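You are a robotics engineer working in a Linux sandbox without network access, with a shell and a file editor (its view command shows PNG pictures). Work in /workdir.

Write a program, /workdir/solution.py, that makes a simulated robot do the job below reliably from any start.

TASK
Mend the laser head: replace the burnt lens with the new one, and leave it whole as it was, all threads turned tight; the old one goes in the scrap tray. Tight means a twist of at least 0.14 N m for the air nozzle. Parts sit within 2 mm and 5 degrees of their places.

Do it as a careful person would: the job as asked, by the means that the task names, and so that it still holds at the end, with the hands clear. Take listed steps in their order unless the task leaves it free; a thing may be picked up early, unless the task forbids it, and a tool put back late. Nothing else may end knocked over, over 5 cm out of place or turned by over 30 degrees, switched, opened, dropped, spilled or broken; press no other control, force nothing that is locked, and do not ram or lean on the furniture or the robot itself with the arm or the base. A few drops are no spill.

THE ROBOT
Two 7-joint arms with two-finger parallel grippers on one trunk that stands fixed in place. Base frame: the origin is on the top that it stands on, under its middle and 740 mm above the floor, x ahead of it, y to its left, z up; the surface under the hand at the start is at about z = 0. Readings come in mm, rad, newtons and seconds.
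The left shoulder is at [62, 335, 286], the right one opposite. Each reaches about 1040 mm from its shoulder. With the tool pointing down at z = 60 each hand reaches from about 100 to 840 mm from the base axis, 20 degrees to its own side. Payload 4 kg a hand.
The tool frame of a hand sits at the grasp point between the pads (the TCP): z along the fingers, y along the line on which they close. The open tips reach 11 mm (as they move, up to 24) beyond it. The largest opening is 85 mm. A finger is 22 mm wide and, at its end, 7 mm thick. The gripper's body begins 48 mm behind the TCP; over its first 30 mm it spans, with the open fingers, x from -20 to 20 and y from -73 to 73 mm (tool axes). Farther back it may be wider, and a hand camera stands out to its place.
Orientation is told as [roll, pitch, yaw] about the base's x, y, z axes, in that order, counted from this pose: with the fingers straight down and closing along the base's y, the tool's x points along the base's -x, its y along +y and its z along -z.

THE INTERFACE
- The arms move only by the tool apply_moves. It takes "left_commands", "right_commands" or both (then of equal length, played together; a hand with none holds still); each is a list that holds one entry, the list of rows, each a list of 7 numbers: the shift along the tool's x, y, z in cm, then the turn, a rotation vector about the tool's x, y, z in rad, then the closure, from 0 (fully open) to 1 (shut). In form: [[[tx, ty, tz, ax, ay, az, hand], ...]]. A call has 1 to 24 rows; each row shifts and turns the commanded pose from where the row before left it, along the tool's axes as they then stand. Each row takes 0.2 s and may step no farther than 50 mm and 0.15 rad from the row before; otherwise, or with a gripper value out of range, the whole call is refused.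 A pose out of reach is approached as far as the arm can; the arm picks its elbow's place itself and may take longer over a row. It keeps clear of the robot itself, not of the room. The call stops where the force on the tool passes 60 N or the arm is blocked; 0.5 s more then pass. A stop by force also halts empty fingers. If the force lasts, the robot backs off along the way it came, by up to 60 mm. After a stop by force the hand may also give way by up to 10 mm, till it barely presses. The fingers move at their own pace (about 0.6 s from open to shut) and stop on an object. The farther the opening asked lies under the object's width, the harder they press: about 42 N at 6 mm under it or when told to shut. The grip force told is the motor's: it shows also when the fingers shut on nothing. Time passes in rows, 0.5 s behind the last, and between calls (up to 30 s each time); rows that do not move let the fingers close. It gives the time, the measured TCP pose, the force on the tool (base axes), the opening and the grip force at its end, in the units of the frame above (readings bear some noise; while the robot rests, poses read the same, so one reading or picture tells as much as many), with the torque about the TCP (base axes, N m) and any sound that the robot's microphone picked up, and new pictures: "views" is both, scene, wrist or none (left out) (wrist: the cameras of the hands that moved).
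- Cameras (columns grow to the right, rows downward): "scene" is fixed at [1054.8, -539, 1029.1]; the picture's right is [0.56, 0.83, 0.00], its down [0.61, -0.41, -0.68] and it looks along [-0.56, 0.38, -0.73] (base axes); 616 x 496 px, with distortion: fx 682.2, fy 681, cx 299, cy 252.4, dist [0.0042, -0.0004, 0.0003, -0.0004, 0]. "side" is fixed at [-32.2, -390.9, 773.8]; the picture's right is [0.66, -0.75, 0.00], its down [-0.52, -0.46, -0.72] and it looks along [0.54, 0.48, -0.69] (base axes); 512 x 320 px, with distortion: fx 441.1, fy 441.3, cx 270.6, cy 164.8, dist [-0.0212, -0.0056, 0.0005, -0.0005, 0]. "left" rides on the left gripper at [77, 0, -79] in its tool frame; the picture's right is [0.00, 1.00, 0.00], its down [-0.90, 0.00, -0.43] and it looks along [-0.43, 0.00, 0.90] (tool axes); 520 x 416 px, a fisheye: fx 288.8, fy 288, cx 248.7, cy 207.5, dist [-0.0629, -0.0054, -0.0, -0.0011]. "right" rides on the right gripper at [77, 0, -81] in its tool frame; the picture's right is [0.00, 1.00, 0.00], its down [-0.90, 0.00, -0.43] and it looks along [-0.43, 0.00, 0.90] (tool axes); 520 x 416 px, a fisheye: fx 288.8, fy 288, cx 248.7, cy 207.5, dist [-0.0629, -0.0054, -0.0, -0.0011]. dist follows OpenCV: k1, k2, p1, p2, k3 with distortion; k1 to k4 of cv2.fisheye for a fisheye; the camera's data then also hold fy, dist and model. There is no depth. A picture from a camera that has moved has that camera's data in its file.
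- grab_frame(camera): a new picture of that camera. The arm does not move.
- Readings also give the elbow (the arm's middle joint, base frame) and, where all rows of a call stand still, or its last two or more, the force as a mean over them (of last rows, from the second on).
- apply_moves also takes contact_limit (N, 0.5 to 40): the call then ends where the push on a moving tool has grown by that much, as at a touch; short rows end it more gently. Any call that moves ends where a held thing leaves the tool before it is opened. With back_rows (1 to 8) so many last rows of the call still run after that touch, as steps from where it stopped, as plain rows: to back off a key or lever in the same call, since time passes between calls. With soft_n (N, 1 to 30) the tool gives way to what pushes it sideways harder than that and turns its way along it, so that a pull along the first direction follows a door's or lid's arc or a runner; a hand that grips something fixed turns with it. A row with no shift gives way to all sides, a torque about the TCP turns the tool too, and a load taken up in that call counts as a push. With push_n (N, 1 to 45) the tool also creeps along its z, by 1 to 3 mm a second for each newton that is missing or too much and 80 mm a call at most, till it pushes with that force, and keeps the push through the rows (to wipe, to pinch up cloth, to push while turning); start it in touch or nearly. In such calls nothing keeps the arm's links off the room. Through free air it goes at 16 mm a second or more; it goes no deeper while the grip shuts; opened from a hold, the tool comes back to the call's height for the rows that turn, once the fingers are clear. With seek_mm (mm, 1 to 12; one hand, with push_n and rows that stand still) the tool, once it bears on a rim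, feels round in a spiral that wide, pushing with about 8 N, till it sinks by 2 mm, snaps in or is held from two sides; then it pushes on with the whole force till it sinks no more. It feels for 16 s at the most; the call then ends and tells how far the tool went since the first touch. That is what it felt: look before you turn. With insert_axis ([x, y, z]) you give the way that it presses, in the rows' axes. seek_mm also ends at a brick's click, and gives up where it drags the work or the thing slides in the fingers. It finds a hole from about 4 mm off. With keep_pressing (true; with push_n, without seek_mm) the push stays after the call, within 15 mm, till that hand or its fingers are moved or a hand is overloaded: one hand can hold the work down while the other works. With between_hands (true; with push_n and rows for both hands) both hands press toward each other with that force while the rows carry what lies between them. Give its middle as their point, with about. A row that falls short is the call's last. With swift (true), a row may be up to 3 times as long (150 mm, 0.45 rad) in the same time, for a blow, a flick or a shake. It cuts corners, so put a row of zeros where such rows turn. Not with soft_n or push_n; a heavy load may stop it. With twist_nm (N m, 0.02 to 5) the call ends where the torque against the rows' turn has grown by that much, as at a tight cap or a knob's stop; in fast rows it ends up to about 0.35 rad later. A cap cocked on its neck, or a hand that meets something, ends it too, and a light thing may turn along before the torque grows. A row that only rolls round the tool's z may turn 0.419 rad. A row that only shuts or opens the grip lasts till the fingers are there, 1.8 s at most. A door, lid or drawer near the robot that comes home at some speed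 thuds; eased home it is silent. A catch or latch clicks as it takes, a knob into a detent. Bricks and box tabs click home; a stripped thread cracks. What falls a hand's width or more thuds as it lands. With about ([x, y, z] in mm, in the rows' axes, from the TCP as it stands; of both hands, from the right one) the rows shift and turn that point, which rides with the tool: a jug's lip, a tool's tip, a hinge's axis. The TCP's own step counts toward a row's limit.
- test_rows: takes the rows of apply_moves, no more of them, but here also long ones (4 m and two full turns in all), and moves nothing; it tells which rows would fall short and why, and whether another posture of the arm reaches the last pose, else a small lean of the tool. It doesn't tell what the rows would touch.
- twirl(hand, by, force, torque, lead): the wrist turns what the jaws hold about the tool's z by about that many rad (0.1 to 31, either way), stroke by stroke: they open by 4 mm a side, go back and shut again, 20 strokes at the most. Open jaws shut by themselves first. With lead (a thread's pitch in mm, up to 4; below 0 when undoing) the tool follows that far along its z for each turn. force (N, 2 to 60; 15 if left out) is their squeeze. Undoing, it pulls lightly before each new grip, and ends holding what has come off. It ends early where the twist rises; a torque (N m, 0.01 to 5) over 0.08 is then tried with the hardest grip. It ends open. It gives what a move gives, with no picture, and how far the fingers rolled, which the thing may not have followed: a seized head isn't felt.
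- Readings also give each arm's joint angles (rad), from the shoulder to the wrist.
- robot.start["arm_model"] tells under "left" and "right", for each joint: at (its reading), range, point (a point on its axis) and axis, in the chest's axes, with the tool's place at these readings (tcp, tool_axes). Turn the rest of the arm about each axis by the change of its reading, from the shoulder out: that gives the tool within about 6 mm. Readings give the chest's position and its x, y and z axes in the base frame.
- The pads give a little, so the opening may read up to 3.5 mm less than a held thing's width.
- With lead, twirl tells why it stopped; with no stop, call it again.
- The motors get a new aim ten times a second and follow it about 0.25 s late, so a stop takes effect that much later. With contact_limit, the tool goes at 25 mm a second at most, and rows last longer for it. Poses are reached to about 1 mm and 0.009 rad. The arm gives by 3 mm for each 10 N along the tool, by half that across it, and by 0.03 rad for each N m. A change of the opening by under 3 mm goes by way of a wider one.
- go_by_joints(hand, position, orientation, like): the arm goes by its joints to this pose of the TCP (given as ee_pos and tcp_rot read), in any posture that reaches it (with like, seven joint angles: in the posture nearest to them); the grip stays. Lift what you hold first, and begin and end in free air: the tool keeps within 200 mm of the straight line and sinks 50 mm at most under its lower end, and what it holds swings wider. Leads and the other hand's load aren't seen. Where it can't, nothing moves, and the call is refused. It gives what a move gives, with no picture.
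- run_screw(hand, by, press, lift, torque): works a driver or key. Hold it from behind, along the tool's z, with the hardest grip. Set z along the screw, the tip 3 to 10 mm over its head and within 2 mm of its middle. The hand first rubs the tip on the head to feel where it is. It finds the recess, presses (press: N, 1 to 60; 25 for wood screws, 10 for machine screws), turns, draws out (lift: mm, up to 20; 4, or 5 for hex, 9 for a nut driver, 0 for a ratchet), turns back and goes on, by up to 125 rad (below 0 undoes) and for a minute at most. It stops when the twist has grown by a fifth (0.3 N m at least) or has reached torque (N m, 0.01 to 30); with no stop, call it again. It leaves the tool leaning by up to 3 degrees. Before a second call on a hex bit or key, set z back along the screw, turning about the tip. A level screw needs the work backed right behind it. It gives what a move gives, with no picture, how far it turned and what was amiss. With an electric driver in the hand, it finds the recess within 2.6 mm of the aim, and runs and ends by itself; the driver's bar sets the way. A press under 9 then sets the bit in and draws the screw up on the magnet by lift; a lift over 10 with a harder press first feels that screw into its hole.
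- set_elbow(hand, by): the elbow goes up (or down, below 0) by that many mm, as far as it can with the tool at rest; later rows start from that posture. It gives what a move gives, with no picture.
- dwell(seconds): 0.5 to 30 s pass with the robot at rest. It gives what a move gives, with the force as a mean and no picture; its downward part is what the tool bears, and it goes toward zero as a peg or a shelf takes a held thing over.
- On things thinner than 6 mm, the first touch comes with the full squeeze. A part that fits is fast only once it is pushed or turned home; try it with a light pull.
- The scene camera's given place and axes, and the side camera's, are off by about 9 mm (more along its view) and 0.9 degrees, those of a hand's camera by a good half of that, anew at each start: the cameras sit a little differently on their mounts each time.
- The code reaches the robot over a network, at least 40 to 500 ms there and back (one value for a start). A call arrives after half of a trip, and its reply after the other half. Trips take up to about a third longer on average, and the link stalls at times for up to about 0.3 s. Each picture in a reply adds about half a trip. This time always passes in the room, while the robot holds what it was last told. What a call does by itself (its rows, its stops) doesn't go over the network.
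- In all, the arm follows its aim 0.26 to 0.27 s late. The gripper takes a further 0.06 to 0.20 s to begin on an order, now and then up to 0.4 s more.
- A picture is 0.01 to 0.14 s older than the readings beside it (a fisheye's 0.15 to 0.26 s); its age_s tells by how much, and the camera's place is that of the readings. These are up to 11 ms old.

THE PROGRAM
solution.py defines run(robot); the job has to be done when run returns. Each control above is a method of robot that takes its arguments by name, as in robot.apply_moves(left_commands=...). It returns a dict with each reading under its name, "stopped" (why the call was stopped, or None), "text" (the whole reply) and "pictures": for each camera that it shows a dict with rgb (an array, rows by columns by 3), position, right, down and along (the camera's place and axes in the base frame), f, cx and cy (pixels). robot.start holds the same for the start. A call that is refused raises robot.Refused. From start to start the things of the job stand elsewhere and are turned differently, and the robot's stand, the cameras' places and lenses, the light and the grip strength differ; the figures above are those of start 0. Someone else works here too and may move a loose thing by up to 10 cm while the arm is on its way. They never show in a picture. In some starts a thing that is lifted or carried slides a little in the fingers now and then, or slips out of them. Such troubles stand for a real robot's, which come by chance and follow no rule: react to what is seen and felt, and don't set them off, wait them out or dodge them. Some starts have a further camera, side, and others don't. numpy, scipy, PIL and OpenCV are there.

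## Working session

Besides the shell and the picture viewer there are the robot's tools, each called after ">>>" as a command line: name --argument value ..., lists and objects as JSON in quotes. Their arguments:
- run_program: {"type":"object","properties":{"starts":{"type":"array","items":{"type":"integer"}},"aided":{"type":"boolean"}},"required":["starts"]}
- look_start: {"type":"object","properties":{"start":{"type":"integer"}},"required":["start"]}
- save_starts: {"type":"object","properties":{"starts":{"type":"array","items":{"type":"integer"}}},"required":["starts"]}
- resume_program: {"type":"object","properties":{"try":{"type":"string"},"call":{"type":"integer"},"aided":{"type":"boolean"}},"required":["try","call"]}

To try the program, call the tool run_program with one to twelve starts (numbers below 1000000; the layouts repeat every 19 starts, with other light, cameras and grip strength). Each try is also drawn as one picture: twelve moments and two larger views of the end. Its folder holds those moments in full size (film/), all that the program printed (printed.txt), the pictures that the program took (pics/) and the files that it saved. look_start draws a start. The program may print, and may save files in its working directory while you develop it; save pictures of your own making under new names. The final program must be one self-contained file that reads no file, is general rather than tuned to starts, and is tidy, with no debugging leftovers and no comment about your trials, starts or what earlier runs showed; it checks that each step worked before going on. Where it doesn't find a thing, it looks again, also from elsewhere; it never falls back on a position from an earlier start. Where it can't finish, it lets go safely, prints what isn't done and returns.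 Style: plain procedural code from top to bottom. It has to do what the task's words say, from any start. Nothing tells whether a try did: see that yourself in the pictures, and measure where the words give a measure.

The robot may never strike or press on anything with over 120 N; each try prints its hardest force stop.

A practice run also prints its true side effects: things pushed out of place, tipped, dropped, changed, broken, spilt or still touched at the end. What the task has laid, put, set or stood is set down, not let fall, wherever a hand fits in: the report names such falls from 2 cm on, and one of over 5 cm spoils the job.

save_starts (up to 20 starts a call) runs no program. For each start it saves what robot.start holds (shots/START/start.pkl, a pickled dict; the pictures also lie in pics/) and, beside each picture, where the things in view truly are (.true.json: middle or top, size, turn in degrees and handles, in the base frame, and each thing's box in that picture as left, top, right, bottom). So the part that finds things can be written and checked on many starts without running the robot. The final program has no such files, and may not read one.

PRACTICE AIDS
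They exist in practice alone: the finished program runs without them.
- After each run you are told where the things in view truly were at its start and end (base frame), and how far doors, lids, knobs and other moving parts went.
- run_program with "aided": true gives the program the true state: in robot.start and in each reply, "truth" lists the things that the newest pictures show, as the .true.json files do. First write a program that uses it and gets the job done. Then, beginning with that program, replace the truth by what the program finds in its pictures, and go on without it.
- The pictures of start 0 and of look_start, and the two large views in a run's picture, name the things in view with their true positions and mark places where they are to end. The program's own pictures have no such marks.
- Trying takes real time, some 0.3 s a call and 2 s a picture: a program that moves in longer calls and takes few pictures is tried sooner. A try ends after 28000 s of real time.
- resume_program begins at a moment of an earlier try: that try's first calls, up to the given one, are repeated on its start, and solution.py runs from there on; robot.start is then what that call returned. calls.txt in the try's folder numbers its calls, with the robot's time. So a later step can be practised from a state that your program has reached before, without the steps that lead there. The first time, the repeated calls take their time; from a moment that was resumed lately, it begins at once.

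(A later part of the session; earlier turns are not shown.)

```bash
cd /workdir && wc -l main.py && sed -n 1,420p main.py
```

```text
1220 main.py
"""Replace the burnt lens of the laser head.

The right arm does the work and is guided by its hand camera; the left arm stands aside.
Lengths are in mm, angles in rad, and places in the base frame unless a name says otherwise.
"""
from types import SimpleNamespace

import cv2
import numpy as np
from scipy import ndimage, optimize
from scipy.spatial.transform import Rotation

# The laser head, from the table up.
BODY_TOP = 75.0
NOZZLE_TOP = 139.0
THREAD_LENGTH = 3.0
THREAD_ANGLE = 6 * np.pi
STROKE = 3.4
TIGHT_TWIST = 0.22
TRAY_FLOOR = 4.0
TRAY_RIM = 22.0
MOST_STEPS = 45

# A part is placed by the middle of its top. `pinch` is how far under its top it is gripped and `pad` how far beyond
# the TCP. `profile` gives depths under the top and the radii there. `edges` are circles (radius, depth, upward slope
# of the surface's normal), `bore` is the radius of a dark hole in the top, and `edge` the least strength with which
# they show. `marks` are rings seen from above (colour, inner radius, outer radius, whether the colour is there).
RING = dict(height=17.0, width=30.0, opening=48.0, pinch=4.5, pad=19.0, profile=([0, 12, 12.1, 17], [15, 15, 10, 10]),
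            edges=[(14.5, 0.3, 9.0), (10.9, 0.3, 9.0), (15.0, 11.0, 0.0)], bore=None, edge=4.0)
OVERTURNED_RING = SimpleNamespace(edges=[(14.5, 5.3, 9.0), (7.6, 0.3, 9.0), (15.0, 16.0, 0.0)], bore=None)
NOZZLE = SimpleNamespace(name='air nozzle', height=74.0, width=42.0, opening=70.0, pinch=34.0, pad=0.0,
                         profile=([0, 26, 74], [4, 21, 21]), edges=[(4.0, 0.0, 9.0), (21.0, 26.0, 0.65)], bore=1.25,
                         edge=6.8, seat=NOZZLE_TOP + THREAD_LENGTH, colour='silver',
                         marks=[('wood', 0, 4, False), ('wood', 30, 36, True)])
AIR_RING = SimpleNamespace(name='air ring', seat=111.0, colour='brass', **RING,
                           marks=[('brass', 11, 14, True), ('brass', 24, 28, False)])
SPACER = SimpleNamespace(name='spacer', seat=99.0, colour='blue', **RING,
                         marks=[('blue', 11, 14, True), ('blue', 24, 28, False)])
BURNT_LENS = SimpleNamespace(name='burnt lens', seat=87.0, colour='dark', **RING,
                             marks=[('dark', 11, 14, True), ('dark', 0, 9, True), ('dark', 24, 28, False)])
NEW_LENS = SimpleNamespace(name='new lens', seat=87.0, colour='silver', **RING,
                           marks=[('silver', 11, 14, True), ('amber', 0, 6, True), ('amber', 12, 17, False)])
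WORN = [BURNT_LENS, SPACER, AIR_RING, NOZZLE]
MENDED = [NEW_LENS, SPACER, AIR_RING, NOZZLE]

# The robot.
RIGHT_SHOULDER = np.array([62.0, -335.0, 286.0])
LEFT_SHOULDER = np.array([62.0, 335.0, 286.0])
ROBOT_COLUMNS = [[62.0, 335.0, 80.0, 900.0], [62.0, -335.0, 60.0, 900.0], [0.0, 0.0, 50.0, 900.0]]
TOOL_LENGTH = 310.0
WRIST_REACH = (275.0, 690.0)
DOWN = np.diag([-1.0, 1.0, -1.0])
UP = np.array([0.0, 0.0, 1.0])
LEANS = (-0.5, -0.35, -0.2, 0.0, 0.2, 0.35, 0.5, 0.75, 1.0)

# The map of the table.
MAP_MIDDLE = np.array([400.0, 0.0, 0.0])
MAP_REACH = 640.0
MAP_CELL = 4.0

job = SimpleNamespace()


class Stuck(Exception):
    """A step cannot be finished."""


class Mishap(Exception):
    """A part is not where it should be."""


# ---------------------------------------------------------------- geometry

def wrap(angle):
    return (angle + np.pi) % (2 * np.pi) - np.pi


def turn(vector):
    return Rotation.from_rotvec(vector).as_matrix()


def at_height(point, z):
    return np.array([point[0], point[1], z], float)


def gap(a, b):
    """The distance between points, seen from above."""
    return np.linalg.norm(np.asarray(a)[..., :2] - np.asarray(b)[..., :2], axis=-1)


def tilt_of(axis):
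    """The rotation vector that tips the vertical onto an axis."""
    bearing = np.arctan2(axis[1], axis[0])
    return np.arctan2(np.hypot(*axis[:2]), axis[2]) * np.array([-np.sin(bearing), np.cos(bearing), 0.0])


def axis_of(pose):
    """The axis of a part whose pose is (x, y, z of its top, tilt about x, tilt about y)."""
    return turn([*pose[3:], 0.0])[:, 2]


def tool_axes(yaw, lean=0.0):
    """The tool pointing down at a yaw, then leant about the line on which the fingers close."""
    return turn(yaw * UP) @ DOWN @ turn([0.0, lean, 0.0])


def tilt_and_yaw(axes):
    tilt = tilt_of(-axes[:, 2])
    level = turn(-tilt) @ axes @ DOWN
    return tilt, np.arctan2(level[1, 0], level[0, 0])


def lean_in_hand(axes, axis):
    """The angle from the back of the tool to an axis, about the line on which the fingers close."""
    return np.arctan2(axis @ axes[:, 0], -axis @ axes[:, 2])


def circle(count):
    angles = np.arange(count) * 2 * np.pi / count
    return np.stack([np.cos(angles), np.sin(angles), np.zeros(count)], 1)


def square(middle, reach, step):
    """A level grid of points; its first index runs along x."""
    span = np.arange(-reach, reach + step / 2, step)
    x, y = np.meshgrid(span, span, indexing='ij')
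    return middle + np.stack([x, y, np.zeros_like(x)], -1)


# ---------------------------------------------------------------- pictures

def camera_pose(picture, mount):
    """The camera's place and axes, corrected by the shift and turn of its mount."""
    axes = np.stack([picture['right'], picture['down'], picture['along']], 1)
    return picture['position'] + axes @ mount[:3], axes @ turn(mount[3:])


def project(view, points):
    position, axes = view['pose']
    x, y, z = np.moveaxis((points - position) @ axes, -1, 0)
    radius = np.hypot(x, y) + 1e-9
    angle = np.arctan2(radius, z)
    if view.get('model') == 'fisheye':
        scale = angle * np.polyval([*view['dist'][::-1], 1.0], angle ** 2) / radius
    else:
        scale = 1 / np.maximum(z, 1.0)
    pixels = np.stack([view['cx'] + view['f'] * scale * x, view['cy'] + view.get('fy', view['f']) * scale * y], -1)
    return np.where(angle[..., None] < 1.0, pixels, -1000.0)


def read_pixels(image, pixels):
    """The image's values at a 2-d array of pixels; zero outside it."""
    return cv2.remap(image.astype(np.float32, copy=False), pixels.astype(np.float32), None, cv2.INTER_LINEAR)


def sample(view, image, points):
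    return read_pixels(image, project(view, points))


def table_tone(view, tone):
    """The tone of the wood: the warm one among the common light tones on the table's plane."""
    points = square(MAP_MIDDLE, 360, 10)
    tones = sample(view, tone, points)[sample(view, np.ones(tone.shape[:2]), points) > 0.99]
    if len(tones) < 200:
        tones = tone[::8, ::8].reshape(-1, 3)
    tones = tones[tones[:, 0] > np.percentile(tones[:, 0], 90) - 0.6]
    wood = np.array([0.0, np.percentile(tones[:, 1], 75), np.median(tones[:, 2])])
    for _ in range(4):
        distance = np.abs(tones[:, 1:] - wood[1:]).max(1)
        wood = np.median(tones[distance <= max(0.06, distance.min())], 0)
    return wood


def make_view(picture, mount=np.zeros(6), wood=None):
    """A picture with its gradients and its colours, which are judged against the wood of the table."""
    view = dict(picture, pose=camera_pose(picture, mount))
    rgb = cv2.GaussianBlur(picture['rgb'].astype(np.float32), (0, 0), 0.7)
    view['dx'], view['dy'] = cv2.Sobel(rgb, -1, 1, 0) / 8, cv2.Sobel(rgb, -1, 0, 1) / 8
    tone = np.log(rgb + 12) @ np.array([[1 / 3, 1 / 3, 1 / 3], [1, 0, -1], [-0.5, 1, -0.5]], np.float32).T
    view['wood tone'] = table_tone(view, tone) if wood is None else wood
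    light, warm, green = np.moveaxis(tone - view['wood tone'], -1, 0)
    woody = (np.abs(warm - 0.02) < 0.11) & (np.abs(green) < 0.05) & (light > -0.7)
    colours = dict(wood=cv2.medianBlur(woody.astype(np.uint8), 5),
                   dark=(light < -0.85) & (np.abs(warm) < 0.45),
                   red=(warm > 0.3) & (green < -0.25) & (light < -0.5),
                   orange=(warm > 0.5) & (green < -0.03) & (green > -0.3),
                   brass=(warm > 0.25) & (green > 0.06),
                   amber=(warm > 0.3) & (green > -0.03),
                   blue=warm < -0.65,
                   silver=((warm < -0.08) | (rgb.min(-1) > 240)) & (warm > -0.6) & (light > -0.85))
    view.update({name: mask.astype(np.float32) for name, mask in colours.items()})
    return view


def ring_share(mask, inner, outer, step):
    """The share of a ring around each cell that the mask covers."""
    radius = gap(square(np.zeros(3), step * np.ceil(outer / step), step), np.zeros(3))
    kernel = ((radius >= inner) & (radius <= outer)).astype(np.float32)
    return np.clip(cv2.filter2D(mask, -1, kernel / kernel.sum()), 0, 1)


def best_cell(points, score):
    index = np.unravel_index(np.argmax(score), score.shape)
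    return points[index], float(score[index])


def contrast_across(view, ring):
    """The colour gradient across rings of points, positive where the outside is lighter."""
    pixels = project(view, ring)
    along = np.roll(pixels, 1, 1) - np.roll(pixels, -1, 1)
    along /= np.linalg.norm(along, axis=-1, keepdims=True) + 1e-9
    return read_pixels(view['dx'], pixels) * along[..., 1:] - read_pixels(view['dy'], pixels) * along[..., :1]


def edge_strength(view, part, poses):
    """How well the part's circles lie on edges of the picture, for poses (x, y, z, tilt about x, tilt about y)."""
    axes = turn(np.pad(poses[:, 3:], ((0, 0), (0, 1))))
    tops, spokes = poses[:, None, :3], circle(36) @ axes.transpose(0, 2, 1)
    total = 0.0
    for radius, depth, slope in part.edges:
        ring = tops - depth * axes[:, None, :, 2] + radius * spokes
        shown = np.sum((spokes[0] + slope * axes[0, :, 2]) * (view['pose'][0] - ring), -1) > 0
        strength = np.log1p(np.linalg.norm(contrast_across(view, ring), axis=-1))
        total = total + (strength * shown).sum(1) / np.maximum(shown.sum(1), 24)
    if part.bore:
        lighter = contrast_across(view, tops + part.bore * spokes[:, ::2]).mean(-1)
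        total = total + 2 * np.log1p(np.maximum(lighter.mean(1) - lighter.std(1), 0))
    return total


def fit_part(views, part, start, spread):
    """The pose within `spread` of `start` at which the part's edges fit the views best, and the edges' strength."""
    random = np.random.default_rng(0)
    start, spread = np.asarray(start, float), np.asarray(spread, float)
    poses = start + spread * random.uniform(-1, 1, (3000 * np.count_nonzero(spread), 5))
    best = start
    for _ in range(10):
        poses = np.clip(poses, start - spread, start + spread)
        poses[0] = best
        strength = np.mean([edge_strength(view, part, poses) for view in views], 0)
        elite = poses[np.argsort(-strength)[:20]]
        best = elite[0]
        poses = best + random.normal(size=(300, 20)) @ (elite - elite.mean(0)) * 0.27
    return best, float(strength.max())


def colour_match(view, part, middle, reach):
    """A grid around the part's top and how well its colours match at each point."""
    points = square(middle, reach + 36, 1.5)
    pixels = project(view, points)
    score = (gap(points, middle) <= reach).astype(float)
    for colour, inner, outer, there in part.marks:
        share = ring_share(read_pixels(view[colour], pixels), inner, outer, 1.5)
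        score *= share if there else 1 - share
    return points, score


# ---------------------------------------------------------------- the table and what stands on it

def map_points():
    return square(MAP_MIDDLE, MAP_REACH, MAP_CELL)


def map_value(chart, points):
    cells = np.round((points[..., :2] - MAP_MIDDLE[:2] + MAP_REACH) / MAP_CELL).astype(int).clip(0, len(chart) - 1)
    return chart[cells[..., 0], cells[..., 1]]


def add_to_map(view):
    """Note where bare wood is seen. What is left over in large patches counts as tall."""
    job.bare |= sample(view, view['wood'], map_points()) > 0.9
    patches, count = ndimage.label(ndimage.binary_opening(~job.bare, iterations=3, border_value=1))
    areas = np.bincount(patches.ravel(), minlength=count + 1) * MAP_CELL ** 2
    tall = (patches > 0) & (areas[patches] > 36000)
    job.to_tall = (ndimage.distance_transform_edt(~tall) - ndimage.distance_transform_edt(tall)) * MAP_CELL


def stack_top():
    return job.stack[-1].seat if job.stack else BODY_TOP


def obstacles(without):
    """Upright cylinders (x, y, radius, height) for the robot, the loose parts, the head and the tray's rim."""
    found = ROBOT_COLUMNS + [cylinder for name, cylinder in job.lying.items() if name not in without]
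    if job.head is not None and 'head' not in without:
        found += [[*job.head[:2], 42, 62], [*job.head[:2], 22, stack_top()]]
    if job.tray is not None:
        for a, b in zip(job.tray, np.roll(job.tray, 1, 0)):
            found += [[*point[:2], 3, TRAY_RIM] for point in np.linspace(a, b, 12)]
    return np.array(found)


def part_outline(part, top, axis):
    """Points around a part's top and foot."""
    rim = circle(8) @ turn(tilt_of(axis)).T * part.width / 2
    return np.concatenate([top + rim, top + rim - part.height * axis])


def note_lying(part, top, axis=UP):
    points = part_outline(part, top, axis)
    middle = points.mean(0)
    job.lying[part.name] = [*middle[:2], gap(points, middle).max(), points[:, 2].max()]


def hand_outline(opening):
    """Points on the fingers, the gripper's body, the camera and the wrist, in the tool's frame."""
    half = opening / 2
    sections = [(11, half + 7, 23), (11, half + 12, 5), (14, half + 26, -15), (20, 73, -48), (20, 36, -48)]
    points = [[a * x, b * y, z] for x, y, z in sections for a in (-1, 0, 1) for b in (-1, 1)]
    points += [[x, y, z] for x, z in ((55, -70), (80, -70), (105, -90)) for y in (-48, -16, 16, 48)]
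    return np.concatenate([points, *(circle(8) * 50 + [0, 0, z] for z in (-90, -170, -250, -330))])


def load_outline():
    """Points around the held part, in the tool's frame."""
    return np.zeros((0, 3)) if job.held is None else part_outline(job.held, job.hold_top, job.hold_axis)


def clearance(points, without=()):
    """The least room between a set of points and the table, the tall things and the obstacles."""
    height = points[:, 2]
    room = np.maximum(map_value(job.to_tall, points) + 0.35 * height, height - 280).min()
    cylinders = obstacles(without)
    beside = gap(points[:, None], cylinders) - cylinders[:, 2]
    room = np.maximum(beside, height[:, None] - cylinders[:, 3]).min(initial=room)
    return min(room, 20 * (height.min() - 2))


def free_spot(avoid=()):
    """A place on the bare table near the head, in easy reach and with room for the hand around it."""
    points = map_points()
    reach = gap(points, RIGHT_SHOULDER)
    lacks = [45 - ndimage.distance_transform_edt(job.bare) * MAP_CELL, 110 - job.to_tall,
             115 - gap(points, job.head), 340 - reach, reach - 640]
    lacks += [column[2] + 150 - gap(points, column) for column in ROBOT_COLUMNS]
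    lacks += [(100 if thing[3] > 30 else 70) - gap(points, thing) for thing in job.lying.values()]
    lacks += [70 - gap(points, place) for place in avoid]
    if job.tray is not None:
        lacks.append(110 - gap(points, job.tray.mean(0)))
    cost = gap(points, job.head) + 10 * sum(np.maximum(lack, 0) for lack in lacks)
    return best_cell(points, -cost)[0]


# ---------------------------------------------------------------- moving the arm

def note(reply):
    job.now.update(reply)
    return reply


def tool_pose():
    return np.array(job.now['right_ee_pos'], float), Rotation.from_euler('xyz', job.now['right_tcp_rot']).as_matrix() @ DOWN


def upward_force():
    return job.now['right_wrist_force'][2]


def wrist_offset(position, axes):
    return position - TOOL_LENGTH * axes[:, 2] - RIGHT_SHOULDER


def wrist_roll(position, axes):
    """About where the last joint would stand at a pose, and the yaw that takes it there from the present pose."""
    here, axes_here = tool_pose()
    bearings = [np.arctan2(*wrist_offset(*pose)[1::-1]) for pose in ((here, axes_here), (position, axes))]
    swing = wrap(bearings[1] - bearings[0])
    joint = job.now['right_joint angles'][6]
    roll = wrap(joint + tilt_and_yaw(axes)[1] - tilt_and_yaw(axes_here)[1] - swing)
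    return roll, roll - joint + swing


def upright_axes(position, roll):
    """The upright tool at a position with its last joint near `roll`."""
    return tool_axes(roll - wrist_roll(position, tool_axes(0.0))[0])


def leg(start, end, yaw_change, step):
    """Poses on the straight way between two poses, a row apart."""
    (tilt, yaw), tilt_end = tilt_and_yaw(start[1]), tilt_and_yaw(end[1])[0]
    angle = abs(yaw_change) + np.linalg.norm(tilt_end - tilt)
    count = int(max(np.linalg.norm(end[0] - start[0]) / step, angle / 0.135)) + 1
    return [(start[0] + share * (end[0] - start[0]),
             turn(tilt + share * (tilt_end - tilt)) @ tool_axes(yaw + share * yaw_change))
            for share in np.arange(1, count + 1) / count]


def rows_through(poses):
    rows, (position, axes) = [], tool_pose()
    for next_position, next_axes in poses:
        shift = axes.T @ (next_position - position) / 10
        rotation = Rotation.from_matrix(axes.T @ next_axes).as_rotvec()
        rows.append([float(value) for value in (*shift, *rotation, job.closure)])
        position, axes = next_position, next_axes
    return rows


def holding():
    return job.held is not None and abs(job.now['right_grip_width'] - job.held.width + 1) < 3


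def held_top():
    position, axes = tool_pose()
    return position + axes @ job.hold_top


def check_held():
    """Raise Mishap if the held part is gone."""
    if job.held is not None and not holding():
        dbg('SLIPPED', job.held.name, tool_pose()[0], job.now['right_grip_width'])  #D
        note_lying(job.held, at_height(held_top(), job.held.height))
        job.lost, job.held = job.held, None
        raise Mishap()


def play(rows, **options):
    """Play rows and tell why they were stopped, if they were."""
    reply = note(job.robot.apply_moves(right_commands=[rows], **options))
    check_held()
    return reply['stopped']
```

```bash
cd /workdir && sed -n 420,830p main.py
```

```text
    return reply['stopped']


def follow(poses, **options):
    """Go through poses; tell whether the tool came to the last one without a stop."""
    for first in range(0, len(poses), 24):
        batch = poses[first:first + 24]
        if play(rows_through(batch), **options) or np.linalg.norm(tool_pose()[0] - batch[-1][0]) > 7:
            return False
    return True


def move(position, axes=None, step=40.0, **options):
    """Go straight to a nearby pose."""
    start = tool_pose()
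    axes = start[1] if axes is None else axes
    yaw_change = wrap(tilt_and_yaw(axes)[1] - tilt_and_yaw(start[1])[1])
    return follow(leg(start, (position, axes), yaw_change, step), **options)


def settle(position, axes, within=0.45):
    """Go to a pose and correct until the tool stands right over it."""
    for _ in range(5):
        if not move(position, axes, 10.0) or gap(tool_pose()[0], position) < within:
            break


def route(position, axes):
    """The lowest way up, across and down to a pose that keeps the hand and its load clear."""
    here, axes_here = tool_pose()
    outline = np.concatenate([hand_outline(job.now['right_grip_width']), load_outline()])
    yaw_change = wrist_roll(position, axes)[1]
    lowest = max(here[2], position[2])
    ways = []
    for level in [lowest] + [z for z in (90, 130, 170, 210, 260, 330) if z > lowest + 10]:
        start, end = (at_height(here, level), axes_here), (at_height(position, level), axes)
        points = np.concatenate([p + outline @ a.T for p, a in leg(start, end, yaw_change, 15.0)])
        ways.append((min(clearance(points), 15.0), -level))
    level = -max(ways)[1]
    start, end = (at_height(here, level), axes_here), (at_height(position, level), axes)
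    step = 40.0 if job.held is None else 30.0
    return (leg((here, axes_here), start, 0.0, step) + leg(start, end, yaw_change, step)
            + leg(end, (position, axes), 0.0, step))


def travel(position, axes):
    """Take the route to a pose; if the arm falls short, back up the way it came and try once more."""
    for _ in range(2):
        way = route(position, axes)
        if follow(way):
            return
        dbg('TRAVEL SHORT', position, tool_pose()[0], job.now['stopped'])  #D
        passed = int(np.argmin([np.linalg.norm(pose[0] - tool_pose()[0]) for pose in way]))
        move(way[max(passed - 3, 0)][0] + 20 * UP)
        note(job.robot.set_elbow(hand='right', by=150))
    raise Stuck('the arm did not get where it should')


def reachable(position, axes, rise):
    """Whether the arm can take the route to `rise` above a pose, and go down to it."""
    way = route(position + rise * UP, axes)
    way = way[::-1][::len(way) // 22 + 1][::-1] + [(position, axes)]
    return 'every row is in reach' in job.robot.test_rows(right_commands=[rows_through(way)])['text']


def choose_pose(point, anchor, opening, leans=LEANS, awkward=lambda axes: 0.0, without=(), rise=40.0):
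    """The tool pose in reach that brings `anchor` (tool frame) to `point` with most room and least effort."""
    outline = hand_outline(opening)
    options = []
    for lean in leans:
        for yaw in np.arange(36) * np.pi / 18:
            axes = tool_axes(yaw, lean)
            position = point - axes @ anchor
            position[2] = max(position[2], 3 - (outline[:6] @ axes[2]).min())
            spans = [np.linalg.norm(wrist_offset(at_height(position, z), axes))
                     for z in (position[2], max(position[2] + rise, 160))]
            roll, yaw_change = wrist_roll(position, axes)
            room = clearance(position + outline @ axes.T, without)
            cost = (max(WRIST_REACH[0] - min(spans), 0) + max(max(spans) - WRIST_REACH[1], 0)
                    + 60 * max(abs(roll) - 2.2, 0) + 0.5 * abs(yaw_change) + 40 * abs(lean) + awkward(axes)
                    + max(20 - room, 0) + 5 * max(6 - room, 0))
            options.append((cost, position, axes))
    options.sort(key=lambda option: option[0])
    for cost, position, axes in options[:40]:
        if reachable(position, axes, rise):
            dbg('  pose', position, 'yaw', tilt_and_yaw(axes)[1], 'tilt', tilt_and_yaw(axes)[0][:2], 'cost', cost, 'rank', [o[0] for o in options].index(cost))  #D
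            return position, axes
    raise Stuck('a place is out of reach')


def set_opening(width):
    job.closure = float(np.clip(1 - width / 85, 0, 1))
    play([[0.0] * 6 + [job.closure]])


def lower_to(position, step=2.0, limit=4.0):
    """Go gently down to a position; tell whether something stopped the tool twice at the same height."""
    height = np.inf
    for _ in range(8):
        if move(position, step=step, contact_limit=limit):
            return False
        before, height = height, tool_pose()[0][2]
        if before - height < 0.4:
            break
    return True


def rise(distance, step=10.0):
    move(tool_pose()[0] + distance * UP, step=step)


# ---------------------------------------------------------------- looking

def look():
    """A view from the hand camera, taken when the arm has come to rest."""
    note(job.robot.dwell(seconds=0.5))
    check_held()
    return make_view(job.robot.grab_frame(camera='right')['pictures']['right'], job.mount, job.wood_tone)


def look_at(point, distance=150.0):
    """Look straight down on a point, with the TCP `distance` above it."""
    travel(*choose_pose(point, np.array([70.0, 0.0, distance]), job.now['right_grip_width'], rise=0.0))
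    return look()


def lookouts(guess):
    """Points to look at for a thing: where it should be, then around there and around the head."""
    yield at_height(guess, 0.0), 170.0
    yield at_height(guess, 0.0), 300.0
    for middle, radius in ((guess, 120.0), (job.head, 220.0)):
        for point in at_height(middle, 0.0) + radius * circle(5):
            if map_value(job.to_tall, point) > 0 and 250 < gap(point, RIGHT_SHOULDER) < 720:
                yield point, 280.0


def head_likeness(views, middle, reach):
    """A grid of places and how much each looks like something black and red that stands alone on the wood."""
    points = square(middle, reach + 92, 4.0)
    wood = np.max([sample(view, view['wood'], points) for view in views], 0)
    score = ring_share(wood, 72, 90, 4.0) ** 2 * (1.2 - ring_share(wood, 0, 30, 4.0))
    for colour, height, most, least in (('dark', 25, 0.5, 0.0), ('red', 50, 0.2, 0.1)):
        shares = [ring_share(sample(view, view[colour], points + height * UP), 0, 30, 4.0) for view in views]
        score = score * (least + np.sqrt(np.minimum(shares, most)).mean(0))
    return points, score * (gap(points, middle) <= reach)


def calibrate(views, tip, mount=None):
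    """Fit the nozzle's tip and the camera's mount to views from several sides; also give the pixel error left."""
    reach, mount = (24.0, np.zeros(6)) if mount is None else (4.0, mount)
    views = [dict(view, pose=camera_pose(view, mount)) for view in views]
    seen = [project(view, fit_part([view], NOZZLE, [*tip, 0, 0], [reach, reach, 0, 0, 0])[0][:3]) for view in views]

    def errors(values):
        point = at_height(values, tip[2])
        pixels = [project(dict(view, pose=camera_pose(view, values[2:])), point) for view in views]
        return np.concatenate([np.ravel(np.subtract(pixels, seen)) / 0.2, values[2:5] / 5, values[5:] / 0.009])

    fit = optimize.least_squares(errors, [*tip[:2], *mount], loss='soft_l1', x_scale=[1] * 5 + [0.003] * 3)
    dbg('  residuals', fit.fun[:-6] * 0.2)  #D
    return at_height(fit.x, tip[2]), fit.x[2:], 0.2 * np.sqrt(np.mean(fit.fun ** 2))


def see_tray(view):
    """The corners of the tray's rim, if the view shows all of it."""
    points = square(at_height(view['pose'][0], TRAY_RIM), 480, 2.0)
    orange = ndimage.binary_closing(sample(view, view['orange'], points) > 0.5, iterations=2)
    patches, count = ndimage.label(ndimage.binary_fill_holes(orange & (map_value(job.to_tall, points) > 0)))
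    areas = np.bincount(patches.ravel(), minlength=2)[1:] * 4.0
    if areas.max() < 6000:
        return None
    box = cv2.minAreaRect(points[patches == 1 + areas.argmax()][:, :2].astype(np.float32))
    dbg('  tray', np.array(box[0]), np.array(box[1]), box[2], areas.max())  #D
    if not (75 < min(box[1]) < 105 and 100 < max(box[1]) < 130):
        return None
    return np.pad(cv2.boxPoints(box).astype(float), ((0, 0), (0, 1)))


def in_the_open(view, part, points):
    """Which points lie over the table with neither the hand nor another known thing in the line of sight."""
    camera, cylinders = view['pose'][0], obstacles((part.name,))
    right, down = np.moveaxis((project(view, points) - [view['cx'], view['cy']]) / view['f'], -1, 0)
    free = (down < 0.03) | (np.abs(right) > 0.38 + 1.3 * down)
    for z in range(0, int(stack_top()), 12):
        on_ray = points + (camera - points) * (z - points[..., 2:]) / (camera[2] - points[..., 2:])
        free &= map_value(job.to_tall, on_ray) > 0
        for cylinder in cylinders[(cylinders[:, 2] > 8) & (cylinders[:, 3] > z)]:
            free &= gap(on_ray, cylinder) > cylinder[2] - 8
    return free


def see_standing(view, part, points, match):
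    """The best pose of an upright part among points that match its colours, its edge strength and its match."""
    likely = np.argsort(-match.ravel())[:min((match > 0.15).sum(), 30000)]
    points, match = points.reshape(-1, 3)[likely], match.ravel()[likely]
    if not len(likely):
        return None, 0.0, 0.0
    score = match * edge_strength(view, part, np.pad(points, ((0, 0), (0, 2))))
    found = []
    for _ in range(3):
        index = score.argmax()
        found.append((*fit_part([view], part, [*points[index], 0, 0], [2, 2, 0, 0, 0]), match[index]))
        score[gap(points, points[index]) < 5] = 0
    return max(found, key=lambda option: option[1] * np.sqrt(option[2]))


def see_fallen(view, part, middle, reach):
    """The best pose of a part on its side, and how well its outline from above matches there."""
    points = square(at_height(middle, part.width / 2), reach + 48, 1.5)
    colour = sample(view, view[part.colour], points)
    other = sample(view, 1 - view[part.colour], points)
    allowed = in_the_open(view, part, points) & (gap(points, middle) <= reach)
    cells, found = square(np.zeros(3), part.height / 2 + 15.5, 1.5), []
    for axis in circle(36):
        radius = np.interp(part.height / 2 - cells @ axis, *part.profile, left=-1, right=-1)
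        body = np.abs(np.cross(axis, cells)[..., 2]) <= radius
        around = ndimage.binary_dilation(body, iterations=4) & ~body
        match = cv2.filter2D(colour, -1, body / body.sum()) * cv2.filter2D(other, -1, around / around.sum())
        place, match = best_cell(points, match * allowed)
        found.append((np.array([*(place + part.height / 2 * axis), *tilt_of(axis)[:2]]), match))
    return max(found, key=lambda option: option[1])


def see_part(view, part, middle, reach):
    """The rough pose of a part that stands or lies on the table within `reach` of a point, or None."""
    points, match = colour_match(view, part, at_height(middle, part.height), reach)
    match *= in_the_open(view, part, points) & (gap(points, job.head) > (60 if part is NOZZLE else 30))
    pose, strength, match = see_standing(view, part, points, match)
    dbg('  see', part.name, pose, 'edge', strength, 'match', match)  #D
    certainty = strength / 12 if part is NOZZLE else match
    if certainty < 0.8:
        fallen, outline = see_fallen(view, part, middle, reach)
        dbg('  fallen', fallen, outline)  #D
        if outline > max(certainty, 0.62):
            return fallen
    return pose if strength > part.edge else None


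def find_part(part):
    """Look for a part on the table, from elsewhere too; give its rough pose and a view from straight above it."""
    for point, distance in lookouts(job.lying.get(part.name, job.head)):
        view = look_at(point, distance)
        pose = see_part(view, part, view['pose'][0], min(1.2 * view['pose'][0][2], 360))
        for _ in range(3):
            if pose is None:
                break
            note_lying(part, pose[:3], axis_of(pose))
            if gap(job.lying[part.name], point) < 25 and distance < 200:
                tray = see_tray(view)
                job.tray = job.tray if tray is None else tray
                return pose, view
            point, distance = at_height(job.lying[part.name], 0.0), 170.0
            view = look_at(point, distance)
            pose = see_part(view, part, point, 130.0)
        job.lying.pop(part.name, None)
    raise Stuck(f'the {part.name} was not found')


def find_tray():
    """Look at the tray from straight above, after searching for it if it is not where it was."""
    for point, distance in lookouts(job.head if job.tray is None else job.tray.mean(0)):
        tray = see_tray(look_at(point, distance))
        if tray is not None and gap(tray.mean(0), point) > 40:
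            job.tray = tray
            tray = see_tray(look_at(tray.mean(0), 170.0))
        if tray is not None:
            job.tray = tray
            return
    raise Stuck('the scrap tray was not found')


def is_at(view, part, top, within):
    """Whether a view shows the part upright with its top at this place."""
    pose, strength = fit_part([view], part, [*top, 0, 0], [6, 6, 0, 0, 0])
    share = sample(view, view[part.colour], pose[None, :3] + 12.5 * circle(24)[None]).mean()
    dbg('  is_at', part.name, tool_pose()[1].T @ (pose[:3] - top), 'edge', strength, 'colour', share)  #D
    return strength > part.edge + 1 and (share > 0.3 or part is NOZZLE) and gap(pose, top) < within


# ---------------------------------------------------------------- handling parts

def grasp_pose(part, top, axis=UP, leans=LEANS, without=()):
    """A pose with the fingers closing across the part; one that is to be stood up is met from near its top."""
    def awkward(axes):
        return 300 * abs(axes[:, 1] @ axis) + (0 if part is BURNT_LENS else 70) * abs(lean_in_hand(axes, axis))

    return choose_pose(top - part.pinch * axis, np.array([0.0, 0.0, part.pad]), part.opening, leans, awkward,
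                       (part.name, *without))


def grip(part, top, axis=UP):
    """Shut the fingers on a part and note how it lies in them; tell whether it is held."""
    set_opening(part.width - 9)
    position, axes = tool_pose()
    lean = lean_in_hand(axes, axis)
    job.held, job.hold_axis = part, np.array([np.sin(lean), 0.0, -np.cos(lean)])
    job.hold_top = axes.T @ (top - position) * [1, 0, 1]
    dbg('  grip', part.name, job.now['right_grip_width'], job.now['right_gripper_force'], 'hold', job.hold_top, lean, job.now['right_wrist_force'])  #D
    if not holding():
        job.held = None
        set_opening(part.opening)
    return job.held is not None


def let_go(room=None):
    """Take any push off the held part and open the fingers."""
    if upward_force() > 3:
        rise(min((upward_force() - 1.5) / 3, 4.0))
    part, job.held = job.held, None
    set_opening(part.opening if room is None else part.width + room)


def sits_as_gripped():
    """Look at the part in the fingers and note how it lies there; tell whether it has kept its place."""
    view = look()
    part, (position, axes) = job.held, tool_pose()
    start = np.array([*held_top(), *tilt_of(axes @ job.hold_axis)[:2]])
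    pose, strength = fit_part([view], part, start, [8, 8, 0, 0.4, 0.4])
    shift = axes.T @ (pose - start)[:3]
    lean = lean_in_hand(axes, axis_of(pose)) - lean_in_hand(axes, axis_of(start))
    dbg('  hold', part.name, job.hold_top, 'shift', shift, 'lean', lean, 'edge', strength)  #D
    if (strength > part.edge + 1 and abs(shift[0]) < 2.2 and abs(shift[1]) < 3
            and abs(lean) < (0.05 if part is NOZZLE else 0.13)):
        job.hold_top = job.hold_top + shift * [0.0 if part is NOZZLE else 0.5, 1, 0]
        return True
    if part is NOZZLE:
        pose, strength = fit_part([view], part, start - [0, 0, 16, 0, 0], [8, 8, 20, 0.3, 0.3])
        job.hold_top, job.hold_axis = axes.T @ (pose[:3] - position), axes.T @ axis_of(pose)
    dbg('SLID', part.name, shift, lean, strength, job.hold_top, job.hold_axis)  #D
    return False


def look_closely(part, top, far_view, slack, without=()):
    """The pose of a part whose top is seen near `top` from far, within `slack` of that height, or None."""
    position, axes = grasp_pose(part, top, without=without)
    set_opening(part.opening)
    travel(position + (part.pinch + part.pad + slack + (20 if part is NOZZLE else 2)) * UP, axes)
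    views = [far_view, look()]
    pose, strength = fit_part(views, part, [*top, 0, 0], [4, 4, slack, 0.45, 0.45])
    match = colour_match(views[1], part, pose[:3], 8.0)[1].max()
    dbg('  two views', pose, strength, 'match', match)  #D
    if part is not NOZZLE:
        other, rival = fit_part(views, OVERTURNED_RING, [*top, 0, 0], [4, 4, slack, 0.2, 0.2])
        dbg('  overturned', other, rival)  #D
        if rival > 5.5 and rival - strength + 0.3 * (part.height - 4 - pose[2]) > 0:
            return np.array([*other[:2], other[2] - part.height, np.pi, 0.0])
    if match < 0.1 or strength < part.edge:
        return None
    if np.linalg.norm(pose[3:]) > 0.14:
        return pose
    for height in (part.height, part.seat):
        if abs(pose[2] - height + 1) < 2.5:
            pose[2] = height
    return fit_part(views[1:], part, [*pose[:3], 0, 0], [3, 3, 0, 0, 0])[0]


def pick_up(part, pose, without=()):
    """Grip a part that lies loose and lift it; tell whether it is held."""
    top, axis = pose[:3], axis_of(pose)
    position, axes = tool_pose()
    if axis[2] == 1 and gap(position, top) < 25:
        position = top - part.pinch * UP - part.pad * axes[:, 2]
    else:
        position, axes = grasp_pose(part, top, axis, without=without)
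        set_opening(part.opening)
        travel(position + (part.height + 20) * UP, axes)
    settle(at_height(position, tool_pose()[0][2]), axes, 1.0)
    if lower_to(position, 5.0, 6.0):
        rise(2.0)
    else:
        settle(position, axes, 0.7)
    if tool_pose()[0][2] < position[2] + 12 and grip(part, top, axis):
        job.lying.pop(part.name, None)
        return True
    rise(50.0)
    return False


def pick_from_table(part):
    """Find a loose part and lift it; tell whether it stood upright on the bare table."""
    for _ in range(6):
        pose, view = find_part(part)
        if axis_of(pose)[2] == 1:
            pose = look_closely(part, pose[:3] + 2 * UP, view, 8.0)
        if pose is not None and pick_up(part, pose):
            rise(25.0)
            return axis_of(pose)[2] == 1 and pose[2] == part.height
    raise Stuck(f'the {part.name} could not be picked up')


def carry_to(place, above, leans, opening, **wishes):
    """Bring the held part to at least `above` over a place; give the tool's axes there."""
    point = place + max(job.held.height, job.held.width) / 2 * UP
    position, axes = choose_pose(point, load_outline().mean(0), opening, leans, rise=above, **wishes)
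    travel(position + above * UP, axes)
    return axes


def set_down(floor):
    """Lower the held part until it rests; tell whether that is at the height of the floor under it."""
    def height():
        position, axes = tool_pose()
        return position[2] + (load_outline() @ axes[2]).min() - floor

    lower_to(tool_pose()[0] - (height() + 12) * UP, 3.0)
    dbg('  set down', height(), upward_force())  #D
    return height() < 12


def put_on_table():
    """Set the held part on a free spot: upright if the hand can lean that far, else pointing another way."""
```

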